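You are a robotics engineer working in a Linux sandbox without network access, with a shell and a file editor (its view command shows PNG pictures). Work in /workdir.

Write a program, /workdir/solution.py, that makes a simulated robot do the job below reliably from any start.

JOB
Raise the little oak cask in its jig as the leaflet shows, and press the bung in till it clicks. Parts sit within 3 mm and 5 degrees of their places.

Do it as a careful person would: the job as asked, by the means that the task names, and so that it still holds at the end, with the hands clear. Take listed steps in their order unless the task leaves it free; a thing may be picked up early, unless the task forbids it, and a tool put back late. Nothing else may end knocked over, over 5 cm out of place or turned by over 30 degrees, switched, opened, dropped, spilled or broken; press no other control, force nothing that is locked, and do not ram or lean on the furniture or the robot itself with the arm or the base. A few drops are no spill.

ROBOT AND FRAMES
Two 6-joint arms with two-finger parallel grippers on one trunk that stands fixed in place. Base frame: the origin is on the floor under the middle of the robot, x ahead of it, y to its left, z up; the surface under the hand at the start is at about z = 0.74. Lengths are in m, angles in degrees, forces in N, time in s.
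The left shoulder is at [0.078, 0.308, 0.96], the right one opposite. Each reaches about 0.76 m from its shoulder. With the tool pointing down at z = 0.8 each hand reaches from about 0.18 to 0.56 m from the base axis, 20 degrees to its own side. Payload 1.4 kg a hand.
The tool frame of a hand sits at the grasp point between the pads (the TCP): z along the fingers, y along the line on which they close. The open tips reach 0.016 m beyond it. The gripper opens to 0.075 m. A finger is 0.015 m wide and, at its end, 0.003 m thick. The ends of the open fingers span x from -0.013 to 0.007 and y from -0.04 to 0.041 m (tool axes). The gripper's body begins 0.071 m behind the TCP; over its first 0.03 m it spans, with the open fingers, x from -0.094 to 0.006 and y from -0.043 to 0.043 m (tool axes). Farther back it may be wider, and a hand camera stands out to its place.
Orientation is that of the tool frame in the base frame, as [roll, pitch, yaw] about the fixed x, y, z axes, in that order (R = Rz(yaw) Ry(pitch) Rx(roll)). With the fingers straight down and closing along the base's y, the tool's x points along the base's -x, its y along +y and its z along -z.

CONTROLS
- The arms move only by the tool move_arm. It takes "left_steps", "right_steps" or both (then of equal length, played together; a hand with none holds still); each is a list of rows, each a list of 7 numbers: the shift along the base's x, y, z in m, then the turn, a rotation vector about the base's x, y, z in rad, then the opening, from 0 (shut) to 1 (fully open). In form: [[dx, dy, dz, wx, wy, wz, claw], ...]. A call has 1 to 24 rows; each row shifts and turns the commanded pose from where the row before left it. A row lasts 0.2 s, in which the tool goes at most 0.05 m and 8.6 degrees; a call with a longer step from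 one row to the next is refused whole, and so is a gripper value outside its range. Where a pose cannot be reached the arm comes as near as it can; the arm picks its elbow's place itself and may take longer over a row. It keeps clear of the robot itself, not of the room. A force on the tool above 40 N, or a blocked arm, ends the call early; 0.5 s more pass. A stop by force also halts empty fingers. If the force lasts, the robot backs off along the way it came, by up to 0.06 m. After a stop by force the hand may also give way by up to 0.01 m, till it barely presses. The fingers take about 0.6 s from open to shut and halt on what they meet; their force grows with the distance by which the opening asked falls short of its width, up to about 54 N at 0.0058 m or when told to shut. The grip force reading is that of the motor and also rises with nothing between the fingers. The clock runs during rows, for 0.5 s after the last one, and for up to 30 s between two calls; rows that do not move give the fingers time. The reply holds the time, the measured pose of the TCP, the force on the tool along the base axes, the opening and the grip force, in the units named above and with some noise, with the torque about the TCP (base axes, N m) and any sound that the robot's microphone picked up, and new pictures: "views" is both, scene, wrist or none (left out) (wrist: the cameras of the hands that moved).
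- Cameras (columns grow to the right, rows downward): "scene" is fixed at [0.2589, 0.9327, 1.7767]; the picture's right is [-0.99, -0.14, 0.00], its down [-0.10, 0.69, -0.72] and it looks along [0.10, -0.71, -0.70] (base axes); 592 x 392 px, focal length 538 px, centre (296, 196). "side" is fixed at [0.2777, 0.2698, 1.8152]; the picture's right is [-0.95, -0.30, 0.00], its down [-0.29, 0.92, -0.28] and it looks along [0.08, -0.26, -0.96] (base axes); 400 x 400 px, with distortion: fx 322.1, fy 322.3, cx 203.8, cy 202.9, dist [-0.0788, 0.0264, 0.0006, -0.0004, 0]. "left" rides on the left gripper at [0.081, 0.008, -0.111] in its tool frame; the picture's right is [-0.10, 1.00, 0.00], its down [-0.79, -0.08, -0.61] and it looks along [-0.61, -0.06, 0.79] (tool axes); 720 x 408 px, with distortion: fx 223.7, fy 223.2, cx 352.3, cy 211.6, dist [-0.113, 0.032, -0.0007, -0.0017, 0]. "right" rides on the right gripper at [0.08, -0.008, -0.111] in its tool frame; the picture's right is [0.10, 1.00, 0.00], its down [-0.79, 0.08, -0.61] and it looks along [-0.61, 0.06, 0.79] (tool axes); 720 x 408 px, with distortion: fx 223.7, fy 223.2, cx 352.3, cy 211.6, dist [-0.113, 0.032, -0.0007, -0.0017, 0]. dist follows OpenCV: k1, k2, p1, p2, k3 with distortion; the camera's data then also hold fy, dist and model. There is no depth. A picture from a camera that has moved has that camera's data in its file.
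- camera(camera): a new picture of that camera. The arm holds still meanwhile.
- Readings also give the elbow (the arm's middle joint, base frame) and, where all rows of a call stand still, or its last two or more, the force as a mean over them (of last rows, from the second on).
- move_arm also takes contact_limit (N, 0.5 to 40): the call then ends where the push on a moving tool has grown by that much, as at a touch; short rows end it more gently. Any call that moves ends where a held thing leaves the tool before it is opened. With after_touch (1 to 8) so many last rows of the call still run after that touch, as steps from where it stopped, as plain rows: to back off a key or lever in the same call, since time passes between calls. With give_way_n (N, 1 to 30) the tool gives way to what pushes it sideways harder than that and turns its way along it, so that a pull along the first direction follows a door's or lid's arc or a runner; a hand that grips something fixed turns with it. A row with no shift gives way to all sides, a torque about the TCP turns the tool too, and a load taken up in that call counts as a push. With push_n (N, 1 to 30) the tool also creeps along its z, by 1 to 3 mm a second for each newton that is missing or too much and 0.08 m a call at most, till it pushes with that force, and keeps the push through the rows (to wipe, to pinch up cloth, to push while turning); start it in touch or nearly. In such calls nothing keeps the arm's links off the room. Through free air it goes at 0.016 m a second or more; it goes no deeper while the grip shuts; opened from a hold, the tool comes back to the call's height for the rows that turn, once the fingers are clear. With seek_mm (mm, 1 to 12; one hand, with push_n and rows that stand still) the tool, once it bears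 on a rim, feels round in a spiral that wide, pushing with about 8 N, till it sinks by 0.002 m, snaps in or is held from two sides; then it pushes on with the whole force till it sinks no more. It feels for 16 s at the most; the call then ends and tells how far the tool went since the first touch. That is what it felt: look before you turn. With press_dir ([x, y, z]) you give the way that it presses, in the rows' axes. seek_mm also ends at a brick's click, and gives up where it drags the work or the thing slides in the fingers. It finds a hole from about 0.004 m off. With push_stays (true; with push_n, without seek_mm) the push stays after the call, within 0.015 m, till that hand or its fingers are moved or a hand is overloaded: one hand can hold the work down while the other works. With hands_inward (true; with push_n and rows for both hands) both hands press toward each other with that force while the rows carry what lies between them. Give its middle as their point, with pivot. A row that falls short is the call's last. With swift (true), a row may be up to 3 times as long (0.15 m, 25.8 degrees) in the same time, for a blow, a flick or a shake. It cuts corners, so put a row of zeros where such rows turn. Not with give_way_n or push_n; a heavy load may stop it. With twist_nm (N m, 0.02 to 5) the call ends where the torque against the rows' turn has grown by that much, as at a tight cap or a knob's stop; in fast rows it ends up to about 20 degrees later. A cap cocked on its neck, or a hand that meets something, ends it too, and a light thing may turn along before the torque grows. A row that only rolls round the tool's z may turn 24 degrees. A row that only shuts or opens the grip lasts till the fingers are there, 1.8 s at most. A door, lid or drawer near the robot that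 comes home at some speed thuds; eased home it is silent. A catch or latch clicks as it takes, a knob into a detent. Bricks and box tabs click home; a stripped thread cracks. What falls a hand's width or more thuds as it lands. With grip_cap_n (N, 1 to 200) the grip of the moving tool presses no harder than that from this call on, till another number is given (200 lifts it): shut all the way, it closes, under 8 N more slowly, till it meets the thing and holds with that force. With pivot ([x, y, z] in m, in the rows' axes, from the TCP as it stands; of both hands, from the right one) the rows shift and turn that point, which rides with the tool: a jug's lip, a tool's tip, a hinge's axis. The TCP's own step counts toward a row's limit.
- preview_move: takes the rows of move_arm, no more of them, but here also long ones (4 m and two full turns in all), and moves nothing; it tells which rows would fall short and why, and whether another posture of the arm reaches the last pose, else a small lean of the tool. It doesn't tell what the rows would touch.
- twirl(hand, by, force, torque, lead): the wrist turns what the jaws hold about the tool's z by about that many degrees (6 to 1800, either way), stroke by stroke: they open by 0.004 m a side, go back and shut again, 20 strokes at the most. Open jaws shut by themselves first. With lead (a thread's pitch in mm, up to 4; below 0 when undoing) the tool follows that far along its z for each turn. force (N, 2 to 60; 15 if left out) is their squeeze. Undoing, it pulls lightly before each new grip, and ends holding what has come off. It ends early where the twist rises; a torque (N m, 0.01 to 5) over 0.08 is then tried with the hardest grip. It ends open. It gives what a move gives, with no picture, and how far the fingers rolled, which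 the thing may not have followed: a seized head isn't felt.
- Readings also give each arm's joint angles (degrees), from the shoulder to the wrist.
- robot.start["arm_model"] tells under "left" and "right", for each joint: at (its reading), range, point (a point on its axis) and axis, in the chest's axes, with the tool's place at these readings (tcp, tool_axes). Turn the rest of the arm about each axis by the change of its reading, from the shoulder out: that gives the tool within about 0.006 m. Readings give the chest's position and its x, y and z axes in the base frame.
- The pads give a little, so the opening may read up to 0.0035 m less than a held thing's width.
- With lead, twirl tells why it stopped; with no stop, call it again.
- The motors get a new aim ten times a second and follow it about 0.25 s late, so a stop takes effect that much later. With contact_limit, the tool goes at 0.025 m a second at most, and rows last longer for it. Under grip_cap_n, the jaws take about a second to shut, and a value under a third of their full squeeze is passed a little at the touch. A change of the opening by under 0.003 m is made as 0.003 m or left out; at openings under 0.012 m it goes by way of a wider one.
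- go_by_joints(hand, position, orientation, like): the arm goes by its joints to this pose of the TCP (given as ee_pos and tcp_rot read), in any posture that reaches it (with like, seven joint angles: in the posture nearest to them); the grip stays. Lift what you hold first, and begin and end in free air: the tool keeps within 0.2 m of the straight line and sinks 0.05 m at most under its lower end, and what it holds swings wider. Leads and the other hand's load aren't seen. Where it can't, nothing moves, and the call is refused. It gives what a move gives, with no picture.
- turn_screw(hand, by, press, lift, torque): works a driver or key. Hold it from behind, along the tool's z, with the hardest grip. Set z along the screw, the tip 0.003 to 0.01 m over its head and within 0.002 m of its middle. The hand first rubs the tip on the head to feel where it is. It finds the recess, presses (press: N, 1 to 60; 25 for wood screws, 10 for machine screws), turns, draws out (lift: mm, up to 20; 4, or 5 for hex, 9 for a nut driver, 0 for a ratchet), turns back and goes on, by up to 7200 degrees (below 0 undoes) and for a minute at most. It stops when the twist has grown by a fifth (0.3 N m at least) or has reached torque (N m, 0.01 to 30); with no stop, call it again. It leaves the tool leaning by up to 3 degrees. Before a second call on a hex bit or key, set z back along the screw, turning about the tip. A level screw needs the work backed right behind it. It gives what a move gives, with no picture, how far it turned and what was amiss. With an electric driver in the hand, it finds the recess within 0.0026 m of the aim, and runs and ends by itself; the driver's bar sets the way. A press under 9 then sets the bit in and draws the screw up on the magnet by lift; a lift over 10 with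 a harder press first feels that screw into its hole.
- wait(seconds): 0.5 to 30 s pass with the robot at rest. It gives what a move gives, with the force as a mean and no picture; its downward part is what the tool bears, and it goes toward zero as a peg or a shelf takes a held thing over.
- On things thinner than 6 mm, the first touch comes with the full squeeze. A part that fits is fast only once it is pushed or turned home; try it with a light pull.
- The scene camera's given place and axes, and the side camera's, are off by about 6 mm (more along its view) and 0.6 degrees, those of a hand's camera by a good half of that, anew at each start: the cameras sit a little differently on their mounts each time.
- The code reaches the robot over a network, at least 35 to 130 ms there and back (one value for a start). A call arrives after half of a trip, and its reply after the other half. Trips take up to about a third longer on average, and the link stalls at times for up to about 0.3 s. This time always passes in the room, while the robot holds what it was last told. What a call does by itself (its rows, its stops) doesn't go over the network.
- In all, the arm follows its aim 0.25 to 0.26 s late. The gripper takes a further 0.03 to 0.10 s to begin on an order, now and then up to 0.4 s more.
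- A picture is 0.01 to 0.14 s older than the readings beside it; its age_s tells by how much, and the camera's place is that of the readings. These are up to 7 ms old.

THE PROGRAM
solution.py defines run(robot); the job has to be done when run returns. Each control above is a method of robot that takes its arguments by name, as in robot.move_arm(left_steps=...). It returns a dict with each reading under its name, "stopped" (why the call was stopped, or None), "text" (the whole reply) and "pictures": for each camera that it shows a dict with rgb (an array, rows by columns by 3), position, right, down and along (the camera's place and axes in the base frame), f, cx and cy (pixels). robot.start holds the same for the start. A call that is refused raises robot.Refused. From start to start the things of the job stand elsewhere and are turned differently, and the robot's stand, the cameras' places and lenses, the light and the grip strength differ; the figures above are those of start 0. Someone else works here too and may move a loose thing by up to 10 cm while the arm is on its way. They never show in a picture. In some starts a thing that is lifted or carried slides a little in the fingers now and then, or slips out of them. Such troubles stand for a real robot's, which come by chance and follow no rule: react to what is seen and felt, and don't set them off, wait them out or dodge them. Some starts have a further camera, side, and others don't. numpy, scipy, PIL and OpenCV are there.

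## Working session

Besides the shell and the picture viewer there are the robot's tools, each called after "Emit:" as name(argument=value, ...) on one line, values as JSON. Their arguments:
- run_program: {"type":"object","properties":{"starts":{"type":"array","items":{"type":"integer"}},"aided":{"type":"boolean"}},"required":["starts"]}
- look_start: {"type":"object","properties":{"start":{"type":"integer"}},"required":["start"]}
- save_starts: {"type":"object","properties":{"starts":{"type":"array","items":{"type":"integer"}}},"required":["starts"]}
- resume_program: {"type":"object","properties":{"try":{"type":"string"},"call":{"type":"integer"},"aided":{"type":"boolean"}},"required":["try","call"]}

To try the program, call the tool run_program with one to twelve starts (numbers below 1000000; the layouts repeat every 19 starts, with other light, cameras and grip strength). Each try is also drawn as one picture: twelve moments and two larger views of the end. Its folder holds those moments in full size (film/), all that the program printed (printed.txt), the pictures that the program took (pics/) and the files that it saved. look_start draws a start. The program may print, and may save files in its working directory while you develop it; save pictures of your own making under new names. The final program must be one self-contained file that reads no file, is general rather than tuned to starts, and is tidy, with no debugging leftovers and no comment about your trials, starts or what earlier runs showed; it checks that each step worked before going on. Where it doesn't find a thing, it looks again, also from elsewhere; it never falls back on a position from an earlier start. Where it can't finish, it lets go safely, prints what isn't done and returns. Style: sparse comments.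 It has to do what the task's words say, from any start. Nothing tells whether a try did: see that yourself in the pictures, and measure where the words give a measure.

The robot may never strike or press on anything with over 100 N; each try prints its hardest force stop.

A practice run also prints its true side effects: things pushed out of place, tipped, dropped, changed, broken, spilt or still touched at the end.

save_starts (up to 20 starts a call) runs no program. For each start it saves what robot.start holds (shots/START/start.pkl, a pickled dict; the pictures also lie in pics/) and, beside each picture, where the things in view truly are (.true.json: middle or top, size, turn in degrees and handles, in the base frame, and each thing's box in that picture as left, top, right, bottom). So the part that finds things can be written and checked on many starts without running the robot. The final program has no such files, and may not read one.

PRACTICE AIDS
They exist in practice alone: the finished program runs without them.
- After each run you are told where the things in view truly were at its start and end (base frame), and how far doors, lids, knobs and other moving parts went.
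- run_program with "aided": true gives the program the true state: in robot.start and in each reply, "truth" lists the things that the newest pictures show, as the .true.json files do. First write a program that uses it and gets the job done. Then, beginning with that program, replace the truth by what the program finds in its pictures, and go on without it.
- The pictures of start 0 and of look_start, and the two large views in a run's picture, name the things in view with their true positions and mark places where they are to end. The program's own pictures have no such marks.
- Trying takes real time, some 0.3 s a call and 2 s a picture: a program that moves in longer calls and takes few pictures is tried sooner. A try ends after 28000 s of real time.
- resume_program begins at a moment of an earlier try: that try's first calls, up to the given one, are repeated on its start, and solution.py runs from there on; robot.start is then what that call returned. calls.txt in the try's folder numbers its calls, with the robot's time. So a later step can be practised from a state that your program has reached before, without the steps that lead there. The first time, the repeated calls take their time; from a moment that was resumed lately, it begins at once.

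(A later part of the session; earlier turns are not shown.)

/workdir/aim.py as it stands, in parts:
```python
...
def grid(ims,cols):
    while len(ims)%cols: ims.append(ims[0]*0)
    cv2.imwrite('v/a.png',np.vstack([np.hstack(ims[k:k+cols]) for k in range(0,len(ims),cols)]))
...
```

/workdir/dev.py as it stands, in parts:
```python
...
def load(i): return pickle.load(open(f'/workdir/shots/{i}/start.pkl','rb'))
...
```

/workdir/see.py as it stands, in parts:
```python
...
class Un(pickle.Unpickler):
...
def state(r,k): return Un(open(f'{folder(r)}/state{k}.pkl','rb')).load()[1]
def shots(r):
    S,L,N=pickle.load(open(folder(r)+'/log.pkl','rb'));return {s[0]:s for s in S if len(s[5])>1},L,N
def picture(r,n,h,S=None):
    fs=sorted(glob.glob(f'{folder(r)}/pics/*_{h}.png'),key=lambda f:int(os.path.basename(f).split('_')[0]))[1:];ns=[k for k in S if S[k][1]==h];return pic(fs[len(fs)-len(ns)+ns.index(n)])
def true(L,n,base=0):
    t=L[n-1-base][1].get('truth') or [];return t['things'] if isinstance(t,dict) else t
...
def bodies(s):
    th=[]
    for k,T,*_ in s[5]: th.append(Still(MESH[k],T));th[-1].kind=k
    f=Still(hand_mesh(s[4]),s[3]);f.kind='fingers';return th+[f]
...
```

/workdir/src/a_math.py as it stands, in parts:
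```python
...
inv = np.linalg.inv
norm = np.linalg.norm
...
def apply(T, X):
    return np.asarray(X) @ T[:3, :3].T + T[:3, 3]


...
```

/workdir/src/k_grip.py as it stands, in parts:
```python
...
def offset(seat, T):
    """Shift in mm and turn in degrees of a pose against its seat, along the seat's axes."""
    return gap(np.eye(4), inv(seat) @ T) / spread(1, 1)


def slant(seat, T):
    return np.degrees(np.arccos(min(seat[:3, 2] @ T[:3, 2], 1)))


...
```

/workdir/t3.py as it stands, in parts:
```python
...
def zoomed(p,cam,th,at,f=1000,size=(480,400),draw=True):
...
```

View /workdir/v/a.png

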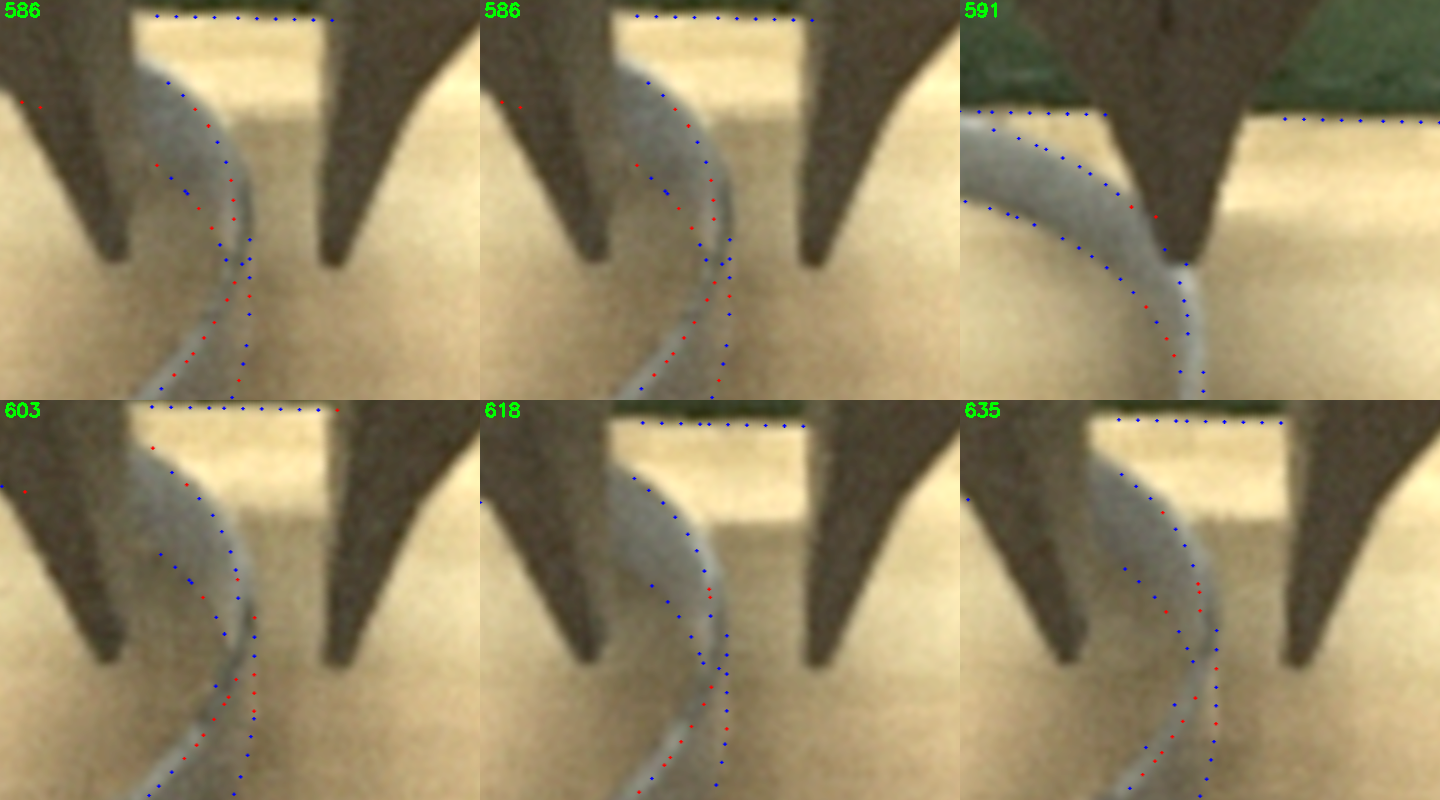

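```bash
cd /workdir; export OMP_NUM_THREADS=1; cat > t50.py <<'E'
from see import *
np.set_printoptions(precision=1,suppress=True,linewidth=220)
for r in sys.argv[1:]:
  for f in sorted(glob.glob(f'runs/{r}*')):
    r_=f[5:]
    out=[]
    for k in 1,13:
        try: job=Un(open(f'{f}/state{k}.pkl','rb')).load()[1]
        except Exception as e: continue
        h=job.right;x=job.est.x;sd=np.sqrt(np.diag(job.est.P))
        out+=[x[h.seat][:3]*1000,x[h.tip][:3]*1000]
    S,L,N=pickle.load(open(f+'/log.pkl','rb'));st=[n[0] for n in N if n[1]=='STEP' and n[2]==13]
    g=[n for n in N if st and n[0]>=st[0] and n[1] in('grip','held') and 'hoop' in n[2]]
    print(r_,*out,'|',*['%.1f'%(n[4]*1000) for n in g if n[1]=='grip'][:4],'|',*['%.1f'%n[6][2] for n in g if n[1]=='held'][:4])
E
python3 t50.py 036 038; grep -n "Fingers" src/*.py
```

```text
036_start100 [ 0.3 -0.   4.4] [0.6 0.3 0.2] [1.3 0.7 4.5] [-0.5  0.3 -0.2] | 0.8 0.3 | 25.3 25.4 28.4 28.3
036_start101 [-0.5  2.7  3.8] [ 0.8 -0.1  0.2] [0.5 3.  3.8] [-0.2  0.3  0.6] | 0.3 0.7 | 24.7 24.7 28.0 27.9
036_start103 [2.1 5.8 4.7] [0.3 0.4 0.4] [2.9 6.  5.5] [-1.1 -0.   2.2] | 0.3 0.5 0.8 | 23.9 23.8 26.2 26.3
036_start104 [ 0.4 -0.1  5.4] [0.  0.  0.2] [0.9 0.4 5.4] [-0.   0.3  0.7] | 0.8 0.8 | 25.0 24.9 27.7 27.6
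036_start105 [-2.7  2.5 -2. ] [ 0.2  1.5 -0.1] [-2.3  2.7 -2. ] [-0.1  0.5  0. ] | 0.7 0.7 | 25.4 25.2 27.5 27.6
036_start106 [ 0.6 -0.8 -3. ] [ 0.3 -0.   0.1] [ 1.8 -0.6 -3. ] [-0.   0.6  0.2] | 0.8 0.8 | 24.3 24.1 29.4 28.6
036_start107 [-1.3  0.3 -6.4] [0.7 0.1 0.2] [-1.2  1.2 -6.4] [-0.8 -0.1 -0.5] | 0.3 0.8 | 24.8 24.7 27.5 27.3
036_start21 [-3.6  0.9 -3.6] [ 0.4 -0.   0.2] [-3.3  1.5 -3.6] [-0.1  0.2  0.9] | 0.3 0.7 | 24.7 24.6 28.3 28.3
036_start34 [-0.  -1.8 -1.4] [0.5 0.2 0. ] [-0.2 -1.4 -1.3] [-0.1  0.4  0.5] | 0.4 0.4 | 24.7 24.5 27.8 27.7
036_start35 [ 0.   1.1 -1.2] [ 0.3 -0.1  0.2] [ 0.3  1.6 -1.2] [-0.5  0.4  1.4] | 0.2 0.2 | 25.5 25.5 28.2 28.2
036_start37 [-1.8  2.3 -0.9] [ 0.8 -0.2  0.2] [-0.9  3.1 -0.7] [-0.7  0.3  0.1] | 0.9 0.6 | 24.7 24.5 27.6 27.4
036_start55 [ 1.5  3.1 -2.7] [0.3 0.1 0.2] [ 2.   3.5 -2.6] [-0.2  0.5  0.3] | 0.6 0.6 | 25.4 25.1 28.4 28.0
038_start1 [-3.9  2.3 -5.6] [ 0.4 -0.2  0.1] [-4.3  3.4 -7.6] [ 0.7  0.5 -1.2] | 0.9 0.3 0.7 | 24.8 24.7 24.4 24.3
038_start100 [ 2.3  1.  -4.4] [0.4 0.1 0.4] [ 2.6  1.5 -2.2] [-4.  -1.3  5. ] | 0.0 0.0 0.0 0.0 | 43.0 44.0 43.6 43.3
038_start101 [-0.4  2.7  3.8] [ 0.8 -0.1  0.2] [0.7 3.  3.9] [-0.2  0.3  0.7] | 0.3 1.4 0.7 0.3 | 25.5 25.6 22.3 23.7
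038_start102 [-2.5  0.8 -3.4] [0.1 0.  0. ] [-2.   1.2 -3.5] [0.4 0.4 0.7] | 0.7 0.7 0.7 | 24.8 24.7 27.4 27.5
038_start12 [ 0.4 -2.1 -3.1] [0.5 0.1 0.2] | |
038_start14 [3.  0.5 2. ] [0.6 0.3 0.1] [3.7 0.8 2. ] [-0.3  0.3  0.5] | 0.3 0.6 0.8 | 25.0 25.0 27.9 27.7
038_start17 [-0.6  1.7 -2.2] [0.3 0.  0.1] [-0.5  2.3 -2.1] [0.1 0.4 0.3] | 0.3 0.6 1.3 | 25.6 25.5 24.2 24.3
038_start18 [-1.7  2.2 -1.8] [ 0.8 -0.3  0.2] [-1.   2.5 -1.7] [0.3 0.4 1.2] | 0.6 0.3 0.6 | 25.9 25.9 28.6 28.2
038_start2 [-1.6 -0.5  1.1] [0.3 0.2 0.1] | |
038_start35 [ 0.1  1.2 -1.4] [ 0.2 -0.   0.2] [ 0.5  1.7 -1.4] [-0.4  0.3  1.9] | 0.6 0.6 0.4 0.6 | 26.1 23.5 23.5 25.9
038_start7 [-2.6  2.  -2.3] [ 0.3 -0.1  0.1] [-2.5  2.4 -2.3] [0.2 0.3 0.8] | 0.8 0.6 0.6 | 25.3 25.2 28.2 28.1
038_start9 [ 0.8 -0.4 -0.6] [ 0.1 -0.   0.2] [ 1.  -0.3 -0.5] [0.2 0.4 0.3] | 0.7 0.3 0.7 1.0 | 24.5 24.4 23.8 23.4
src/f_track.py:99:class Fingers:
src/i_bench.py:52:        return [Fingers(hand), Fingers(hand.mate)] + [t for t in self.things if t not in things]
src/i_bench.py:141:        align(self.est, hand, picture, [Fingers(hand)], rough=True)/workdir/t50.py:10: RuntimeWarning: invalid value encountered in sqrt
  h=job.right;x=job.est.x;sd=np.sqrt(np.diag(job.est.P))
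```

```bash
cd /workdir; export OMP_NUM_THREADS=1; cat zv.py | head -60; cat src/d_mesh.py | sed -n 60,235p
```

```text
from calib import *
def zoomed(p,cam,th,at,f=1000,size=(480,400),draw=True):
    pc=Picture(p);L=pc.lens;z=apply(inv(cam),at);z/=norm(z);x=np.cross(z,cam[2,:3]);x/=norm(x);R=np.c_[x,np.cross(z,x),z]
    g=np.mgrid[:size[1],:size[0]];X=np.stack([(g[1]-size[0]/2)/f,(g[0]-size[1]/2)/f,g[0]*0+1],-1)@R.T
    m=L.pixels(X).astype('f4');im=cv2.remap(p['rgb'],m[...,0],m[...,1],cv2.INTER_LANCZOS4)[...,::-1].astype('f4');im=(255*(im/np.percentile(im,99.5)).clip(0,1)**.8).astype('u1')
    sc=Scene(L,cam,[(t.mesh,t.T) for t in th])
    for i,t in enumerate(th):
        if not draw or getattr(t,'kind','')=='fingers': continue
        o=sc.outline(i)
        if len(o['X']):
            d,s=pc.edges(o,2);P=apply(inv(cam)@t.T,o['X'])@R;uv=P[:,:2]/P[:,2:]*f+np.array(size)/2
            for u,ok in zip(uv,(s>.3)&(abs(d)<1.3)):
                if abs(u).max()<2000: cv2.circle(im,tuple(np.round(u*8).astype(int)),9,(255,0,0) if ok else (0,0,255),-1,16,3)
    return im
if __name__=='__main__':
  ims=[]
  for s,h,k in [(3,'right',17),(14,'right',19),(9,'left',21),(1,'left',17),(2,'right',19),(12,'right',17)]:
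    st,LOG,NOTE=logs(f'009_start{s}');C=pickle.load(open(f'cal_{s}.pkl','rb'));n=[n for n in NOTE if n[0]=='shot' and n[1]==h][k];p=LOG[n[2]][2]['pictures'][h];cam=C[h][2][k]['T']
    th=[t for t in loose(Filter(),truth(s)) if t.kind=='large hoop'];t=min(th,key=lambda t:norm(t.T[:3,3]-cam[:3,3]));ims.append(zoomed(p,cam,[t],t.T[:3,3]))
  grid(ims,3)
    for i in range(n if ring else n - 1):
        for k in range(m):
            a, b = i * m + k, i * m + (k + 1) % m
            c, d = (i + 1) % n * m + (k + 1) % m, (i + 1) % n * m + k
            F += [(a, b, c), (a, c, d)]
            S += [stuff[k]] * 2
    if not ring:
        for a, b, c in ears(rings[0]):
            F += [(a, c, b), tuple((n - 1) * m + np.array([a, b, c]))]
            S += [stuff[0]] * 2
    V, F = rings.reshape(-1, 3), np.array(F)
    if np.linalg.det(V[F] - V.mean(0)).sum() < 0:
        F = F[:, ::-1]
    return V, F, np.array(S)


def lathe(profile, stuff, n=48):
    a = np.arange(n) * 2 * np.pi / n
    return loft([[(r * np.cos(t), r * np.sin(t), z) for r, z in profile] for t in a], stuff, ring=True)


def moved(piece, T):
    return apply(T, piece[0]), piece[1], piece[2]


class Lens:
    def __init__(self, pic):
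        self.f = np.array([pic['f'], pic.get('fy', pic['f'])])
        self.c = np.array([pic['cx'], pic['cy']])
        self.k = np.array(pic.get('dist', [0] * 5), float)
        self.size = np.array(pic['rgb'].shape[1::-1])

    def pixels(self, X):
        z = np.maximum(X[..., 2], 1e-3)
        x, y = X[..., 0] / z, X[..., 1] / z
        k1, k2, p1, p2, k3 = self.k
        r = x * x + y * y
        g = 1 + r * (k1 + r * (k2 + r * k3))
        return np.stack([x * g + 2 * p1 * x * y + p2 * (r + 2 * x * x),
                         y * g + 2 * p2 * x * y + p1 * (r + 2 * y * y)], -1) * self.f + self.c

    def rays(self, uv):
        uv = np.array(uv, float).reshape(-1, 1, 2)
        K = np.array([[self.f[0], 0, self.c[0]], [0, self.f[1], self.c[1]], [0, 0, 1]])
        n = cv2.undistortPointsIter(uv, K, self.k, None, None, (1, 25, 0)) if len(uv) else uv
        return np.c_[n.reshape(-1, 2), np.ones(len(n))]

    def inside(self, uv, margin):
        return np.all((uv > margin) & (uv < self.size - 1 - margin), -1)


def camera_pose(pic):
    axes = np.array([pic['right'], pic['down'], pic['along']], float).T
    return pose(pic['position'], Rot.from_matrix(axes).as_matrix())


class Scene:
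    """Meshes at their poses, as one camera sees them."""

    def __init__(self, lens, camera, placed):
        self.lens, self.camera, self.placed, self.front = lens, camera, [], []
        faces = []
        for mesh, T in placed:
            C = inv(camera) @ T
            front = np.einsum('ij,ij->i', mesh.N, inv(C)[:3, 3] - mesh.V[mesh.F[:, 0]]) > 0
            P = apply(C, mesh.V)[mesh.F]
            keep = front & (P[..., 2].min(1) > 0.008) & (np.abs(np.linalg.det(P)) > 1e-15)
            faces.append((P[keep], mesh.stuff[keep], mesh.N[keep] @ T[2, :3]))
            self.placed.append((mesh, C))
            self.front.append(front)
        P, stuff, up = map(np.concatenate, zip(*faces))
        self.stuff, self.up = np.r_[stuff, TABLE], np.r_[up, 1]
        flat = (P[..., :2] / P[..., 2:]).astype('f4')
        self.low, self.high = flat.min(1), flat.max(1)
        self.solve = inv(P.transpose(0, 2, 1))

    def cast(self, rays):
        """Depth at which each ray (z = 1) first meets a face, and that face; -1 is the background."""
        depth, face = np.full(len(rays), np.inf), np.full(len(rays), -1)
        order = np.argsort(rays[:, 0])
        for part in np.array_split(order, len(order) // 150 + 1) if len(order) else []:
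            xy = rays[part, :2].astype('f4')
            near = np.flatnonzero(((self.high >= xy.min(0)) & (self.low <= xy.max(0))).all(1))
            (x, y), lo, hi = xy.T[:, :, None], self.low[near], self.high[near]
            i, j = np.nonzero((x >= lo[:, 0]) & (x <= hi[:, 0]) & (y >= lo[:, 1]) & (y <= hi[:, 1]))
            i, j = part[i], near[j]
            w = np.einsum('nij,nj->ni', self.solve[j], rays[i])
            hit = w.min(1) >= 0
            z = 1 / w[hit].sum(1)
            far_first = np.argsort(-z)
            i = i[hit][far_first]
            depth[i], face[i] = z[far_first], j[hit][far_first]
        return depth, face

    def outline(self, index, spacing=3.0):
        """Points on the visible edges of one mesh, with the step in colour to be expected across each."""
        mesh, C = self.placed[index]
        front = self.front[index][mesh.EF]
        edges = np.flatnonzero((front[:, 0] != front[:, 1]) | (front.all(1) & mesh.drawn))
        ends = apply(C, mesh.V[mesh.E[edges]])
        uv = self.lens.pixels(ends)
        ok = (ends[..., 2].min(1) > 0.015) & self.lens.inside(uv, -80).all(1)
        edges, uv = edges[ok], uv[ok]
        length = np.r_[0, np.cumsum(norm(uv[:, 1] - uv[:, 0], axis=1))]
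        at = np.arange(spacing / 2, length[-1], spacing)
        k = np.searchsorted(length, at) - 1
        t = ((at - length[k]) / (length[k + 1] - length[k]))[:, None]
        a, b = mesh.V[mesh.E[edges[k]].T]
        X = a + (b - a) * t
        P = apply(C, X)
        uv = self.lens.pixels(P)
        d = self.lens.pixels(apply(C, X + (b - a) * 0.01)) - uv
        normal = d[:, ::-1] * [1, -1] / (norm(d, axis=1)[:, None] + 1e-12)
        ok = self.lens.inside(uv, 4)
        ok[ok] = self.cast(P[ok] / P[ok, 2:])[0] > P[ok, 2] - 4e-4
        rise = apply(self.camera, P)[:, 2] - self.camera[2, 3]
        high = self.camera[2, 3] + rise - TABLE_Z > -0.07 * rise / norm(P, axis=1)
        out = select(dict(X=X, uv=uv, normal=normal, high=high), ok)
        beside = out['uv'][:, None] + out['normal'][:, None] * np.array([[-2.6], [-0.7], [0.7], [2.6]])
        face = self.cast(self.lens.rays(beside))[1].reshape(-1, 4)
        stuff = self.stuff[face]
        shade = SHADE[stuff] * (np.maximum(self.up[face], -0.2)[..., None] - 1)
        backdrop = ((stuff == TABLE) & out['high'][:, None])[..., None]
        colours = np.array([COLOUR[stuff] + shade * dim + backdrop * behind
                            for dim, behind in zip((1, 0.2, 0.6, 1, 0.2), BACKDROPS)])
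        steps = np.einsum('k,vnkc->nvc', [-0.8, -0.2, 0.2, 0.8], colours)
        share = np.einsum('nkc,nc->nk', np.diff(colours[0], axis=1), steps[:, 0])
        rival = np.abs(share[:, ::2]).max(1)
        steps = steps @ CONTRAST.T
        out['step'], out['lone'], out['border'] = steps[:, 0], share[:, 1] > 2 * rival, stuff[:, 1] != stuff[:, 2]
        mirrored = steps[:, :1] * np.where((stuff == BLACK).any(1)[:, None, None], (1, 0, 0), 1)
        steps = np.concatenate([steps, mirrored], 1)
        out['steps'] = np.where(norm(steps, axis=2, keepdims=True) > 0.7, steps, steps[:, :1])
        clear = (share[:, 1] > 0.8 * rival) & (norm(out['step'], axis=1) > 0.7)
        return select(out, clear & (stuff != HIDDEN).all(1))


def select(points, keep):
    return {k: v[keep] for k, v in points.items()}


def sample(image, uv):
    uv = uv.astype('f4')
    return cv2.remap(image, uv[..., 0], uv[..., 1], cv2.INTER_LINEAR, borderMode=cv2.BORDER_REPLICATE)


def likeness(seen, expected):
    """How well steps in colour match the expected ones, from 0 to 1."""
    size = norm(expected, axis=-1)
    along = (seen * expected).sum(-1) / size
    astray = np.sqrt(np.maximum((seen * seen).sum(-1) - along ** 2, 0))
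    return np.clip((along - 0.6 * astray) / (0.6 * size), 0, 1)


class Picture:
    def __init__(self, pic):
        self.lens = Lens(pic)
        self.rgb = cv2.GaussianBlur(pic['rgb'].astype('f4'), (0, 0), 0.6)
        self.tone = np.log(self.rgb + 12) @ CONTRAST.T.astype('f4')

    def edges(self, points, reach):
        """Offset along each point's normal to the edge that suits it best, and how well it does."""
        offsets = np.arange(-np.ceil(reach) - 2, np.ceil(reach) + 2.1, 0.5)
        n = points['normal'][:, None]
        uv = points['uv'][:, None] + n * offsets[:, None]
        rgb = sum(sample(self.rgb, uv + n[..., ::-1] * [s, -s]) for s in (-1, 0, 1)) / 3
        tone = np.log(rgb + 12) @ CONTRAST.T
        suits = likeness((tone[:, 8:] - tone[:, :-8])[:, None], points['steps'][:, :, None]).max(1)
        slope = rgb[:, 2:] - rgb[:, :-2]
        step = rgb[:, 8:] - rgb[:, :-8]
        step /= norm(step, axis=2, keepdims=True) + 1e-6
        a, b, c = ((slope[:, k:slope.shape[1] - 6 + k] * step).sum(2) for k in (2, 3, 4))
        merit = ((b >= a) & (b > c)) * suits * np.sqrt(np.maximum(b, 0)) * np.exp(-(offsets[4:-4] / reach) ** 2)
        k = np.arange(len(merit)), merit.argmax(1)
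        fine = 0.25 * (a[k] - c[k]) / np.minimum(a[k] - 2 * b[k] + c[k], -1e-6)
        return offsets[4:-4][k[1]] + np.clip(fine, -0.5, 0.5), suits[k] * (merit[k] > 0)
```

```bash
cd /workdir; export OMP_NUM_THREADS=1; cat > t51.py <<'E'
from see import *
np.set_printoptions(precision=1,suppress=True,linewidth=220)
ims=[]
for r in sys.argv[1:]:
    S,L,N=shots(r);ns=[k for k in S if S[k][1]=='right'][:3];job=state(r,1);h=job.right
    for n in ns:
        s=S[n];p=picture(r,n,'right',S);th=bodies(s)[-1:];th[0].kind='x'
        print(r,n,s[4],offset(h.mount,inv(s[3])@s[2]))
        ims.append(zoomed(p,s[2],th,apply(s[3],(0,0,-.01)),620))
grid(ims,3)
E
python3 t51.py 036_start100 038_start100
```

```text
036_start100 3 0.0751 [ 0.6  0.1  4.3  0.1 -0.1 -0.1]
036_start100 5 0.0751 [ 0.5 -0.1  4.4 -0.  -0.  -0.1]
036_start100 7 0.0751 [ 0.3 -0.   4.4  0.   0.  -0.1]
038_start100 3 0.0751 [ 2.6  1.1 -4.4 -0.1  0.  -0. ]
038_start100 5 0.0751 [ 2.8  0.8 -4.2 -0.2  0.  -0.1]
038_start100 7 0.0751 [ 2.3  1.  -4.4 -0.2  0.1 -0. ]
```

View /workdir/v/a.png

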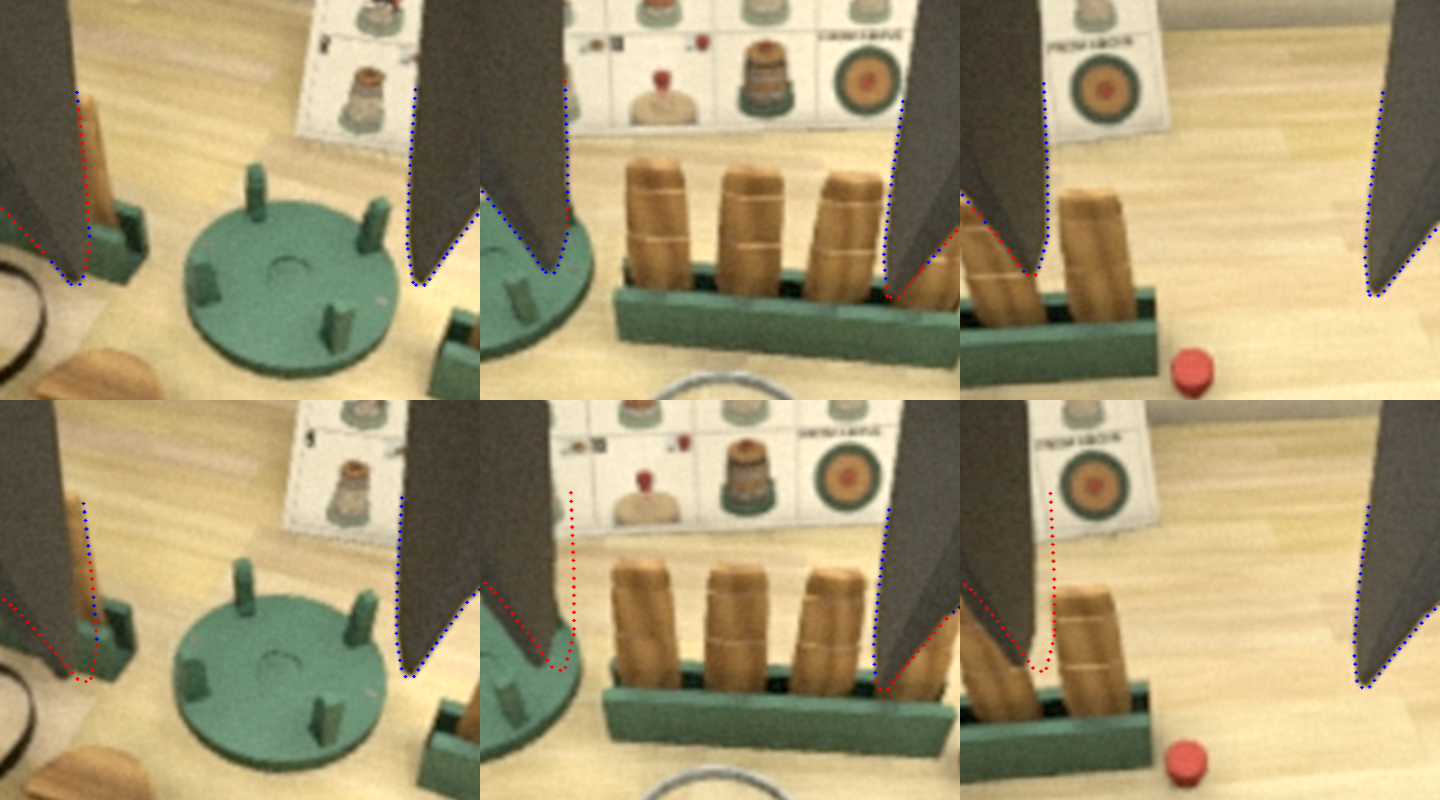

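```bash
cd /workdir; export OMP_NUM_THREADS=1; python3 see.py 038_start12 185,190,194,198,203,207 bottom:20 900 3; cp v/a.png v/b.png; python3 - <<'E'
from see import *
S,L,N=shots('038_start12')
for n in sorted(S):
    if 160<n<215: print(n,[(x['name'][:8],x['centre'],x.get('turn')) for x in true(L,n) if norm(np.array(x['centre'][:2])-(.54,-.05))<.07 and 'jig' not in x['name']])
E
python3 see.py 038_start2 36,38,40,56 bottom:0,0.05,0 400 2 1
```

```text
163 [('small ho', [0.541, -0.05, 0.764], None), ('large ho', [0.541, -0.049, 0.799], None), ('cask bot', [0.541, -0.05, 0.769], None)]
167 [('small ho', [0.541, -0.05, 0.764], None), ('large ho', [0.541, -0.049, 0.799], None), ('cask bot', [0.541, -0.05, 0.769], None)]
169 [('small ho', [0.541, -0.05, 0.764], None), ('large ho', [0.541, -0.049, 0.799], None), ('cask bot', [0.541, -0.05, 0.769], None)]
171 [('small ho', [0.541, -0.05, 0.764], None), ('large ho', [0.541, -0.049, 0.799], None), ('cask bot', [0.541, -0.05, 0.769], None)]
176 [('small ho', [0.541, -0.05, 0.764], None), ('large ho', [0.541, -0.049, 0.799], None), ('cask bot', [0.541, -0.05, 0.769], None)]
180 [('small ho', [0.541, -0.05, 0.764], None), ('large ho', [0.541, -0.049, 0.799], None), ('cask bot', [0.541, -0.05, 0.769], None), ('oak stav', [0.58, -0.019, 0.881], None)]
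182 [('small ho', [0.541, -0.05, 0.764], None), ('large ho', [0.541, -0.049, 0.799], None), ('cask bot', [0.541, -0.05, 0.769], None), ('oak stav', [0.584, -0.028, 0.849], None)]
185 [('small ho', [0.541, -0.05, 0.764], None), ('large ho', [0.541, -0.049, 0.799], None), ('cask bot', [0.54, -0.05, 0.769], None), ('oak stav', [0.587, -0.03, 0.847], None)]
186 [('small ho', [0.541, -0.05, 0.764], None), ('large ho', [0.541, -0.049, 0.799], None), ('cask bot', [0.54, -0.05, 0.769], None), ('oak stav', [0.587, -0.03, 0.847], None)]
194 [('small ho', [0.541, -0.05, 0.764], None), ('large ho', [0.541, -0.049, 0.799], None), ('cask bot', [0.541, -0.051, 0.771], None), ('oak stav', [0.587, -0.031, 0.838], None)]
195 [('small ho', [0.541, -0.05, 0.764], None), ('large ho', [0.541, -0.049, 0.799], None), ('cask bot', [0.541, -0.051, 0.771], None), ('oak stav', [0.587, -0.031, 0.838], None)]
203 [('small ho', [0.541, -0.05, 0.764], None), ('large ho', [0.541, -0.049, 0.799], None), ('cask bot', [0.541, -0.05, 0.77], None), ('oak stav', [0.589, -0.03, 0.837], None)]
207 [('small ho', [0.542, -0.05, 0.764], None), ('large ho', [0.541, -0.049, 0.799], None), ('cask bot', [0.538, -0.051, 0.772], None), ('oak stav', [0.534, -0.059, 0.804], None)]
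209 [('small ho', [0.542, -0.05, 0.764], None), ('large ho', [0.541, -0.049, 0.799], None), ('cask bot', [0.538, -0.051, 0.772], None), ('oak stav', [0.534, -0.059, 0.804], None)]
211 [('small ho', [0.542, -0.05, 0.764], None), ('large ho', [0.541, -0.049, 0.799], None), ('cask bot', [0.538, -0.051, 0.772], None), ('oak stav', [0.534, -0.059, 0.804], None)]
213 [('small ho', [0.542, -0.05, 0.764], None), ('large ho', [0.541, -0.049, 0.799], None), ('cask bot', [0.538, -0.051, 0.772], None), ('oak stav', [0.534, -0.059, 0.804], None)]
```

View /workdir/v/b.png

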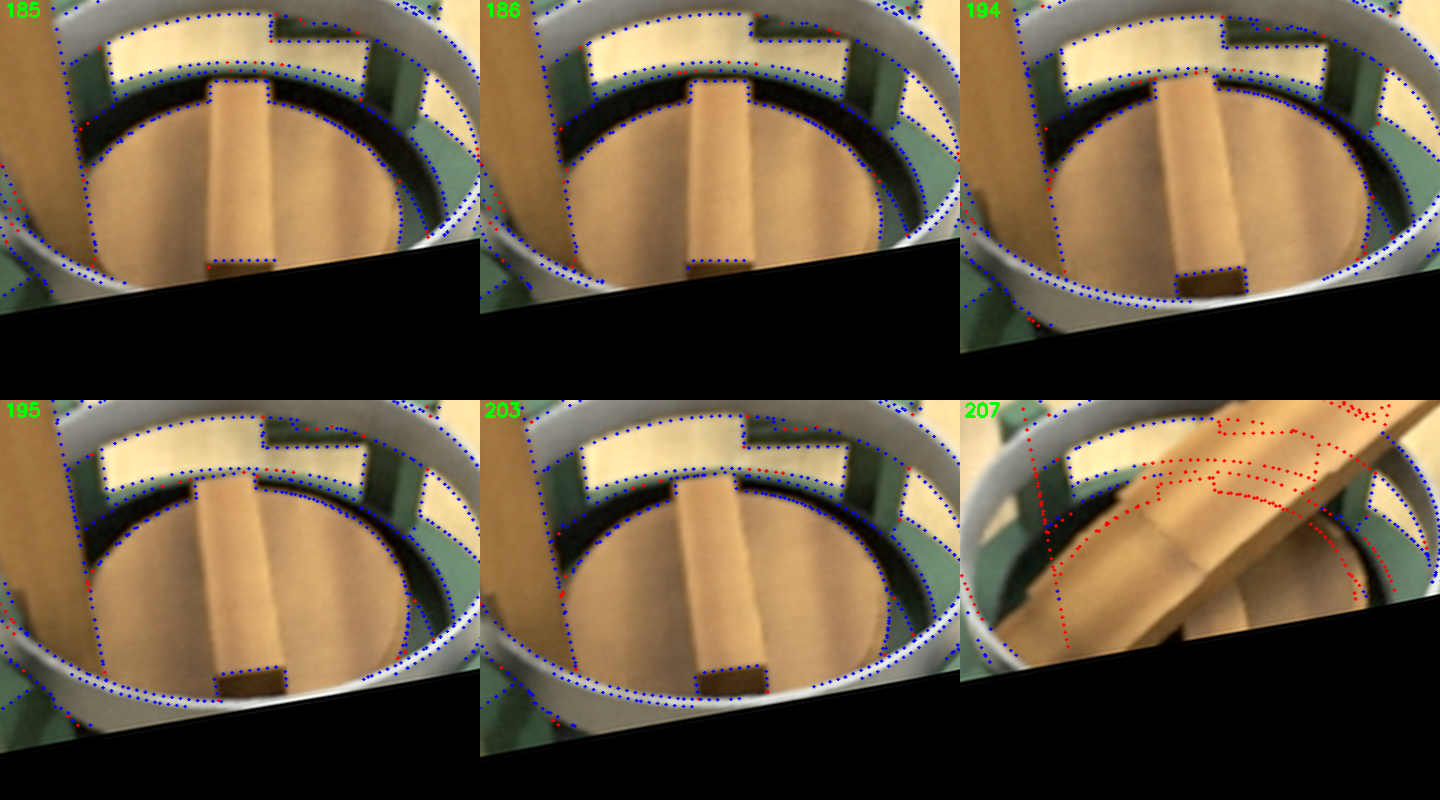

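View /workdir/v/a.png

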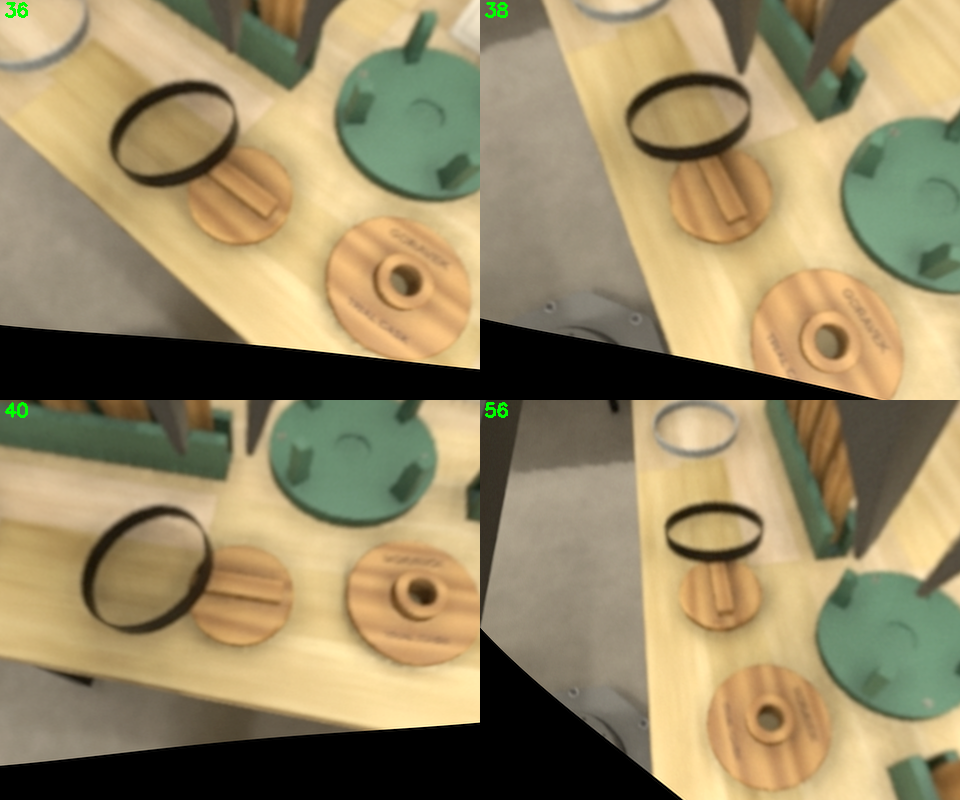

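```bash
cd /workdir; export OMP_NUM_THREADS=1; cat > t52.py <<'E'
from see import *
np.set_printoptions(precision=1,suppress=True,linewidth=220)
rows=[]
for r in sys.argv[1:]:
  for f in sorted(glob.glob(f'runs/{r}*')):
    try: S,L,N=shots(f[5:])
    except Exception: continue
    step=None
    for i,n in enumerate(N):
        if n[1]=='STEP': step=n[2:4]
        if n[1]=='floor':
            st=[m for m in N[:i] if m[1]=='stair'][-3:];s=S[max(k for k in S if k<=n[0])]
            jig=next(t[1] for t in s[5] if t[0]=='jig');b=next(t for t in s[5] if t[0]=='bottom');nxt=N[i+1:i+4]
            lg=[m for m in nxt if m[1]=='let go']
            rows.append((f[5:],step,st[-1][3][2],slant(jig,b[1]),b[2],st[0][3],st[1][3],st[2][3],lg[0][3] if lg else -1))
print(len(rows),np.percentile([r[2] for r in rows],[5,25,50,75,90,95,99]),np.percentile([r[3] for r in rows],[5,25,50,75,90,95,99]))
for r in sorted(rows,key=lambda r:-r[2]):
    if r[2]>2.6 or r[3]>3.5 or r[-1]<.7: print(r[0],r[1],'dz %.1f slant %.1f seen %.2f'%r[2:5],r[5][:3],r[6][:3],r[7],'%.2f'%r[-1])
E
python3 t52.py 029 030 031 032 034 036 038
```

```text
437 [-1.7 -0.5  0.4  1.2  1.9  2.7  5.9] [0.  0.1 0.2 0.3 2.5 4.5 6.4]
029_start28 (8, (260,)) dz 13.0 slant 0.0 seen 1.00 [-0.8 -1.6 -0.1] [-0.8  0.8  5.3] [-0.4  3.7 13.   0.9 -0.2  0.5] -1.00
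036_start21 (8, (260,)) dz 10.2 slant 2.7 seen 0.86 [ 0.2 -0.   0.4] [0.5 1.9 3. ] [ 1.2  2.8 10.2  1.9 -1.  -1. ] -1.00
038_start1 (4, (20,)) dz 9.3 slant 0.2 seen 0.93 [-0.3  1.3 -4.3] [-0.2  1.   0.7] [ 2.1 -4.   9.3 -0.2  0.6 -0.4] -1.00
038_start14 (4, (20,)) dz 9.3 slant 0.2 seen 0.93 [-0.3  1.3 -4.3] [-0.2  1.   0.7] [ 2.1 -4.   9.3 -0.2  0.6 -0.4] -1.00
036_start107 (4, (20,)) dz 6.2 slant 6.6 seen 0.96 [-0.9 -1.1  0.9] [ 0.7  0.9 -2.7] [ 0.3 -2.8  6.2 -0.8  0.4 -1.1] 0.94
029_start21 (5, (60,)) dz 5.4 slant 0.1 seen 0.98 [ 0.5 -0.2  0.3] [-0.8 -0.   0.7] [ 1.1  0.9  5.4  0.4 -0.2 -0.3] 0.98
038_start12 (4, (20,)) dz 4.9 slant 6.3 seen 0.95 [ 0.  -0.5  0.5] [-0.6  0.8 -0.8] [ 1.1  0.6  4.9  0.6  1.2 -0.3] 0.11
030_start33 (7, (300,)) dz 4.7 slant 0.1 seen 0.85 [0.5 0.8 1.1] [-0.  -1.2 -0.2] [-0.4  2.5  4.7  0.2  0.2  0. ] 0.94
038_start100 (9, (100,)) dz 4.5 slant 1.4 seen 0.89 [-0.1 -0.4  1.2] [-0.2  0.8 -1.4] [ 0.2 -0.7  4.5  2.7  1.4 -0.3] 0.88
036_start100 (11, (140,)) dz 4.4 slant 0.1 seen 0.90 [ 0.  -0.2  0.1] [ 0.4  0.2 -1.4] [-0.3 -1.   4.4  0.4 -0.4  1. ] 0.90
030_start27 (7, (300,)) dz 3.9 slant 0.0 seen 0.89 [-0.3 -0.1  0. ] [-0.4 -0.9  0.2] [-0.3  1.5  3.9 -0.4 -1.  -0.8] 0.92
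038_start1 (12, (180,)) dz 3.6 slant 0.0 seen 0.00 [ 0.6 -1.  -1.9] [ 1.2  0.3 -6.3] [ 0.8  0.4  3.6 -0.9  0.2 -0.3] 0.94
038_start14 (12, (180,)) dz 3.6 slant 0.0 seen 0.00 [ 0.6 -1.  -1.9] [ 1.2  0.3 -6.3] [ 0.8  0.4  3.6 -0.9  0.2 -0.3] 0.94
029_start37 (8, (260,)) dz 3.6 slant 0.2 seen 0.91 [ 0.  -0.3  0.1] [ 0.8 -0.1  0.4] [ 1.3  1.5  3.6 -0.7  0.   0.2] 0.98
029_start21 (12, (180,)) dz 3.5 slant 0.0 seen 0.00 [0.1 1.9 0.9] [1.3 2.1 0. ] [-0.7  1.5  3.5  0.  -0.2 -0.2] 0.84
030_start27 (11, (140,)) dz 3.5 slant 0.1 seen 0.72 [-1.2  0.7 -0.8] [-0.3 -0.4 -0.9] [ 1.4  1.1  3.5  0.5 -0.4  1. ] 0.91
029_start19 (10, (220,)) dz 3.3 slant 0.1 seen 0.84 [-0.3  0.9  0.9] [ 0.1  0.1 -0.7] [-0.2  1.1  3.3  0.2  0.  -0.7] 0.83
029_start19 (5, (60,)) dz 3.3 slant 0.0 seen 1.00 [ 0.4 -0.4  0.2] [ 0.3 -0.6  1.7] [ 1.9 -0.1  3.3  0.   0.5  0.7] 0.97
030_start30 (11, (140,)) dz 3.0 slant 0.1 seen 0.72 [ 0.  -0.1 -0. ] [-0.3  0.3  0. ] [-0.5 -0.3  3.   0.4 -0.1  0.9] 0.96
030_start22 (7, (300,)) dz 3.0 slant 5.5 seen 0.91 [ 0.4 -0.3  1. ] [ 1.3 -0.7  0.2] [ 0.1  0.2  3.  -1.1 -0.3 -0.3] 0.96
030_start49 (4, (20,)) dz 2.8 slant 6.6 seen 0.94 [-1.3 -0.3 -0.4] [-3.   0.2  1.2] [ 0.8 -1.2  2.8  0.5  0.7 -0.8] 0.92
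036_start34 (11, (140,)) dz 2.7 slant 1.0 seen 0.84 [ 0.2 -0.  -0.4] [ 0.2 -0.4 -0.2] [ 0.1 -0.8  2.7  0.6 -0.4  0.4] 0.84
030_start55 (5, (60,)) dz 2.6 slant 0.1 seen 0.98 [-0.2 -0.1  1. ] [-0.2  1.  -2. ] [-0.5 -1.4  2.6 -0.4  0.5  0.2] 0.91
030_start22 (5, (60,)) dz 2.6 slant 0.2 seen 0.96 [ 2.4 -1.1  0.6] [ 0.1 -1.   1.1] [-0.7  1.3  2.6 -0.2  0.3  0.5] 0.91
038_start17 (6, (340,)) dz 1.5 slant 4.3 seen 0.91 [-0.1 -0.2  0.1] [ 1.7 -1.3 -1. ] [ 0.7  0.   1.5  0.3 -0.5 -0.3] 0.93
036_start107 (5, (60,)) dz 1.4 slant 6.3 seen 0.88 [ 1.5 -1.2  2.8] [ 0.   0.1 -0.6] [-0.2 -0.4  1.4 -0.8  0.4  0.2] 0.98
029_start25 (6, (340,)) dz 1.3 slant 4.4 seen 0.93 [ 1.3 -0.8  0.2] [ 0.6 -1.  -1.9] [ 0.7  0.1  1.3  0.2 -0.3  0.1] 0.96
030_start22 (8, (260,)) dz 1.2 slant 6.4 seen 0.90 [ 0.3  0.4 -1. ] [-1.5  0.2  1.8] [ 1.   0.4  1.2 -0.1 -1.1 -0.1] 0.78
029_start34 (4, (20,)) dz 1.1 slant 3.7 seen 0.98 [1.  0.5 1.2] [-0.2  0.8 -2.2] [ 0.3  0.1  1.1 -0.3  0.3 -0.8] 0.93
038_start9 (6, (340,)) dz 1.0 slant 4.3 seen 0.91 [-0.  -0.  -0.7] [ 0.3 -0.3 -0.9] [ 0.9  0.2  1.   0.5 -0.6  0. ] 0.97
032_start2 (7, (300,)) dz 0.9 slant 4.5 seen 0.99 [-0.2 -0.4 -1.2] [ 0.1 -0.7  0.7] [ 1.2 -0.1  0.9 -0.5 -0.7 -1.1] 0.99
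032_start28 (7, (300,)) dz 0.9 slant 4.5 seen 0.99 [-0.2 -0.4 -1.2] [ 0.1 -0.7  0.7] [ 1.2 -0.1  0.9 -0.5 -0.7 -1.1] 0.99
036_start37 (8, (260,)) dz 0.8 slant 5.4 seen 0.90 [-0.1  0.7  0.2] [1.  0.9 1.1] [ 1.3  0.3  0.8 -0.2 -0.9 -0.7] 1.00
036_start55 (9, (100,)) dz 0.7 slant 5.4 seen 0.99 [ 0.  -0.2  0.1] [2.1 0.7 0.7] [ 0.7  0.7  0.7  0.7 -0.3  0.4] 0.97
030_start49 (5, (60,)) dz 0.6 slant 6.3 seen 0.95 [ 0.   0.6 -0.2] [ 0.4  0.4 -0.7] [ 0.1 -0.1  0.6 -0.2 -0.3  0.5] 0.92
030_start31 (4, (20,)) dz 0.5 slant 3.6 seen 1.00 [0.5 0.7 0.3] [ 0.6  1.2 -0.8] [ 0.8 -0.1  0.5 -0.5  0.5  0.5] 0.90
038_start100 (6, (340,)) dz 0.3 slant 5.2 seen 0.95 [-0.3 -0.5  0.5] [ 0.4 -1.2 -0.7] [ 0.7  0.3  0.3 -0.4 -0.4 -0.7] 0.98
038_start100 (4, (20,)) dz 0.1 slant 4.8 seen 0.98 [ 0.1  1.9 -1.5] [ 2.4 -0.8  1.7] [ 0.1  0.4  0.1 -0.1  0.2 -0.9] 0.98
036_start103 (9, (100,)) dz -0.1 slant 4.9 seen 0.98 [-0.2 -0.3 -0. ] [ 1.2 -1.1  2.3] [ 1.  -0.2 -0.1  0.6 -0.1  1. ] 0.91
036_start21 (6, (340,)) dz -0.2 slant 5.3 seen 0.94 [-0.1 -0.3  1. ] [ 0.1 -0.5 -0.8] [ 0.3  0.  -0.2  0.2 -0.3 -0.4] 0.94
029_start26 (6, (340,)) dz -0.2 slant 4.8 seen 0.97 [-0.3 -0.3 -0.6] [1.8 0.4 0.7] [ 1.1  0.3 -0.2  0.3 -0.1  0.1] 0.87
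036_start105 (9, (100,)) dz -0.4 slant 5.0 seen 0.80 [0.2 0.3 0.3] [ 1.6  0.6 -1.6] [-0.2 -0.6 -0.4  1.2  0.4  0.1] 0.95
038_start100 (7, (300,)) dz -0.5 slant 7.1 seen 0.86 [-0.  -0.   0.6] [ 0.6 -0.1  0.6] [ 1.  -1.1 -0.5 -1.3 -0.8 -0.7] 0.89
030_start33 (9, (100,)) dz -0.6 slant 4.7 seen 0.95 [-0.1  0.3 -1.1] [ 1.8 -0.1  0.5] [-0.1  0.5 -0.6  1.1 -0.1 -0.4] 0.96
038_start7 (8, (260,)) dz -0.7 slant 5.7 seen 0.96 [1.8 1.9 2.5] [2.2 0.  0.1] [ 0.6 -0.9 -0.7  0.8 -0.8 -0.4] 0.99
036_start106 (4, (20,)) dz -0.7 slant 5.4 seen 0.97 [-0.  -0.3  0.3] [0.4 0.5 0.7] [ 0.6 -0.2 -0.7  0.1 -0.2 -0. ] 0.93
032_start2 (8, (260,)) dz -1.1 slant 6.1 seen 0.86 [ 0.2  0.7 -0.4] [ 0.1 -0.5  1.3] [ 0.7 -1.2 -1.1  0.1 -0.3 -0.4] 0.91
032_start28 (8, (260,)) dz -1.1 slant 6.1 seen 0.86 [ 0.2  0.7 -0.4] [ 0.1 -0.5  1.3] [ 0.7 -1.2 -1.1  0.1 -0.3 -0.4] 0.91
038_start100 (5, (60,)) dz -1.1 slant 6.9 seen 0.97 [-0.3 -0.1  1. ] [-0.6  0.1 -1.2] [ 0.4  0.1 -1.1  0.2  0.7 -1.2] 0.96
030_start49 (10, (220,)) dz -1.5 slant 3.6 seen 0.88 [-0.1 -0.   0.2] [-0.3  0.9 -0.9] [ 0.4 -0.9 -1.5 -0.2 -0.5 -1. ] 0.97
029_start25 (7, (300,)) dz -2.3 slant 1.8 seen 0.86 [-0.4 -0.4 -0.1] [ 0.3 -0.4  0.2] [-0.6 -7.  -2.3 -1.7  0.1 -3.3] -1.00
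```

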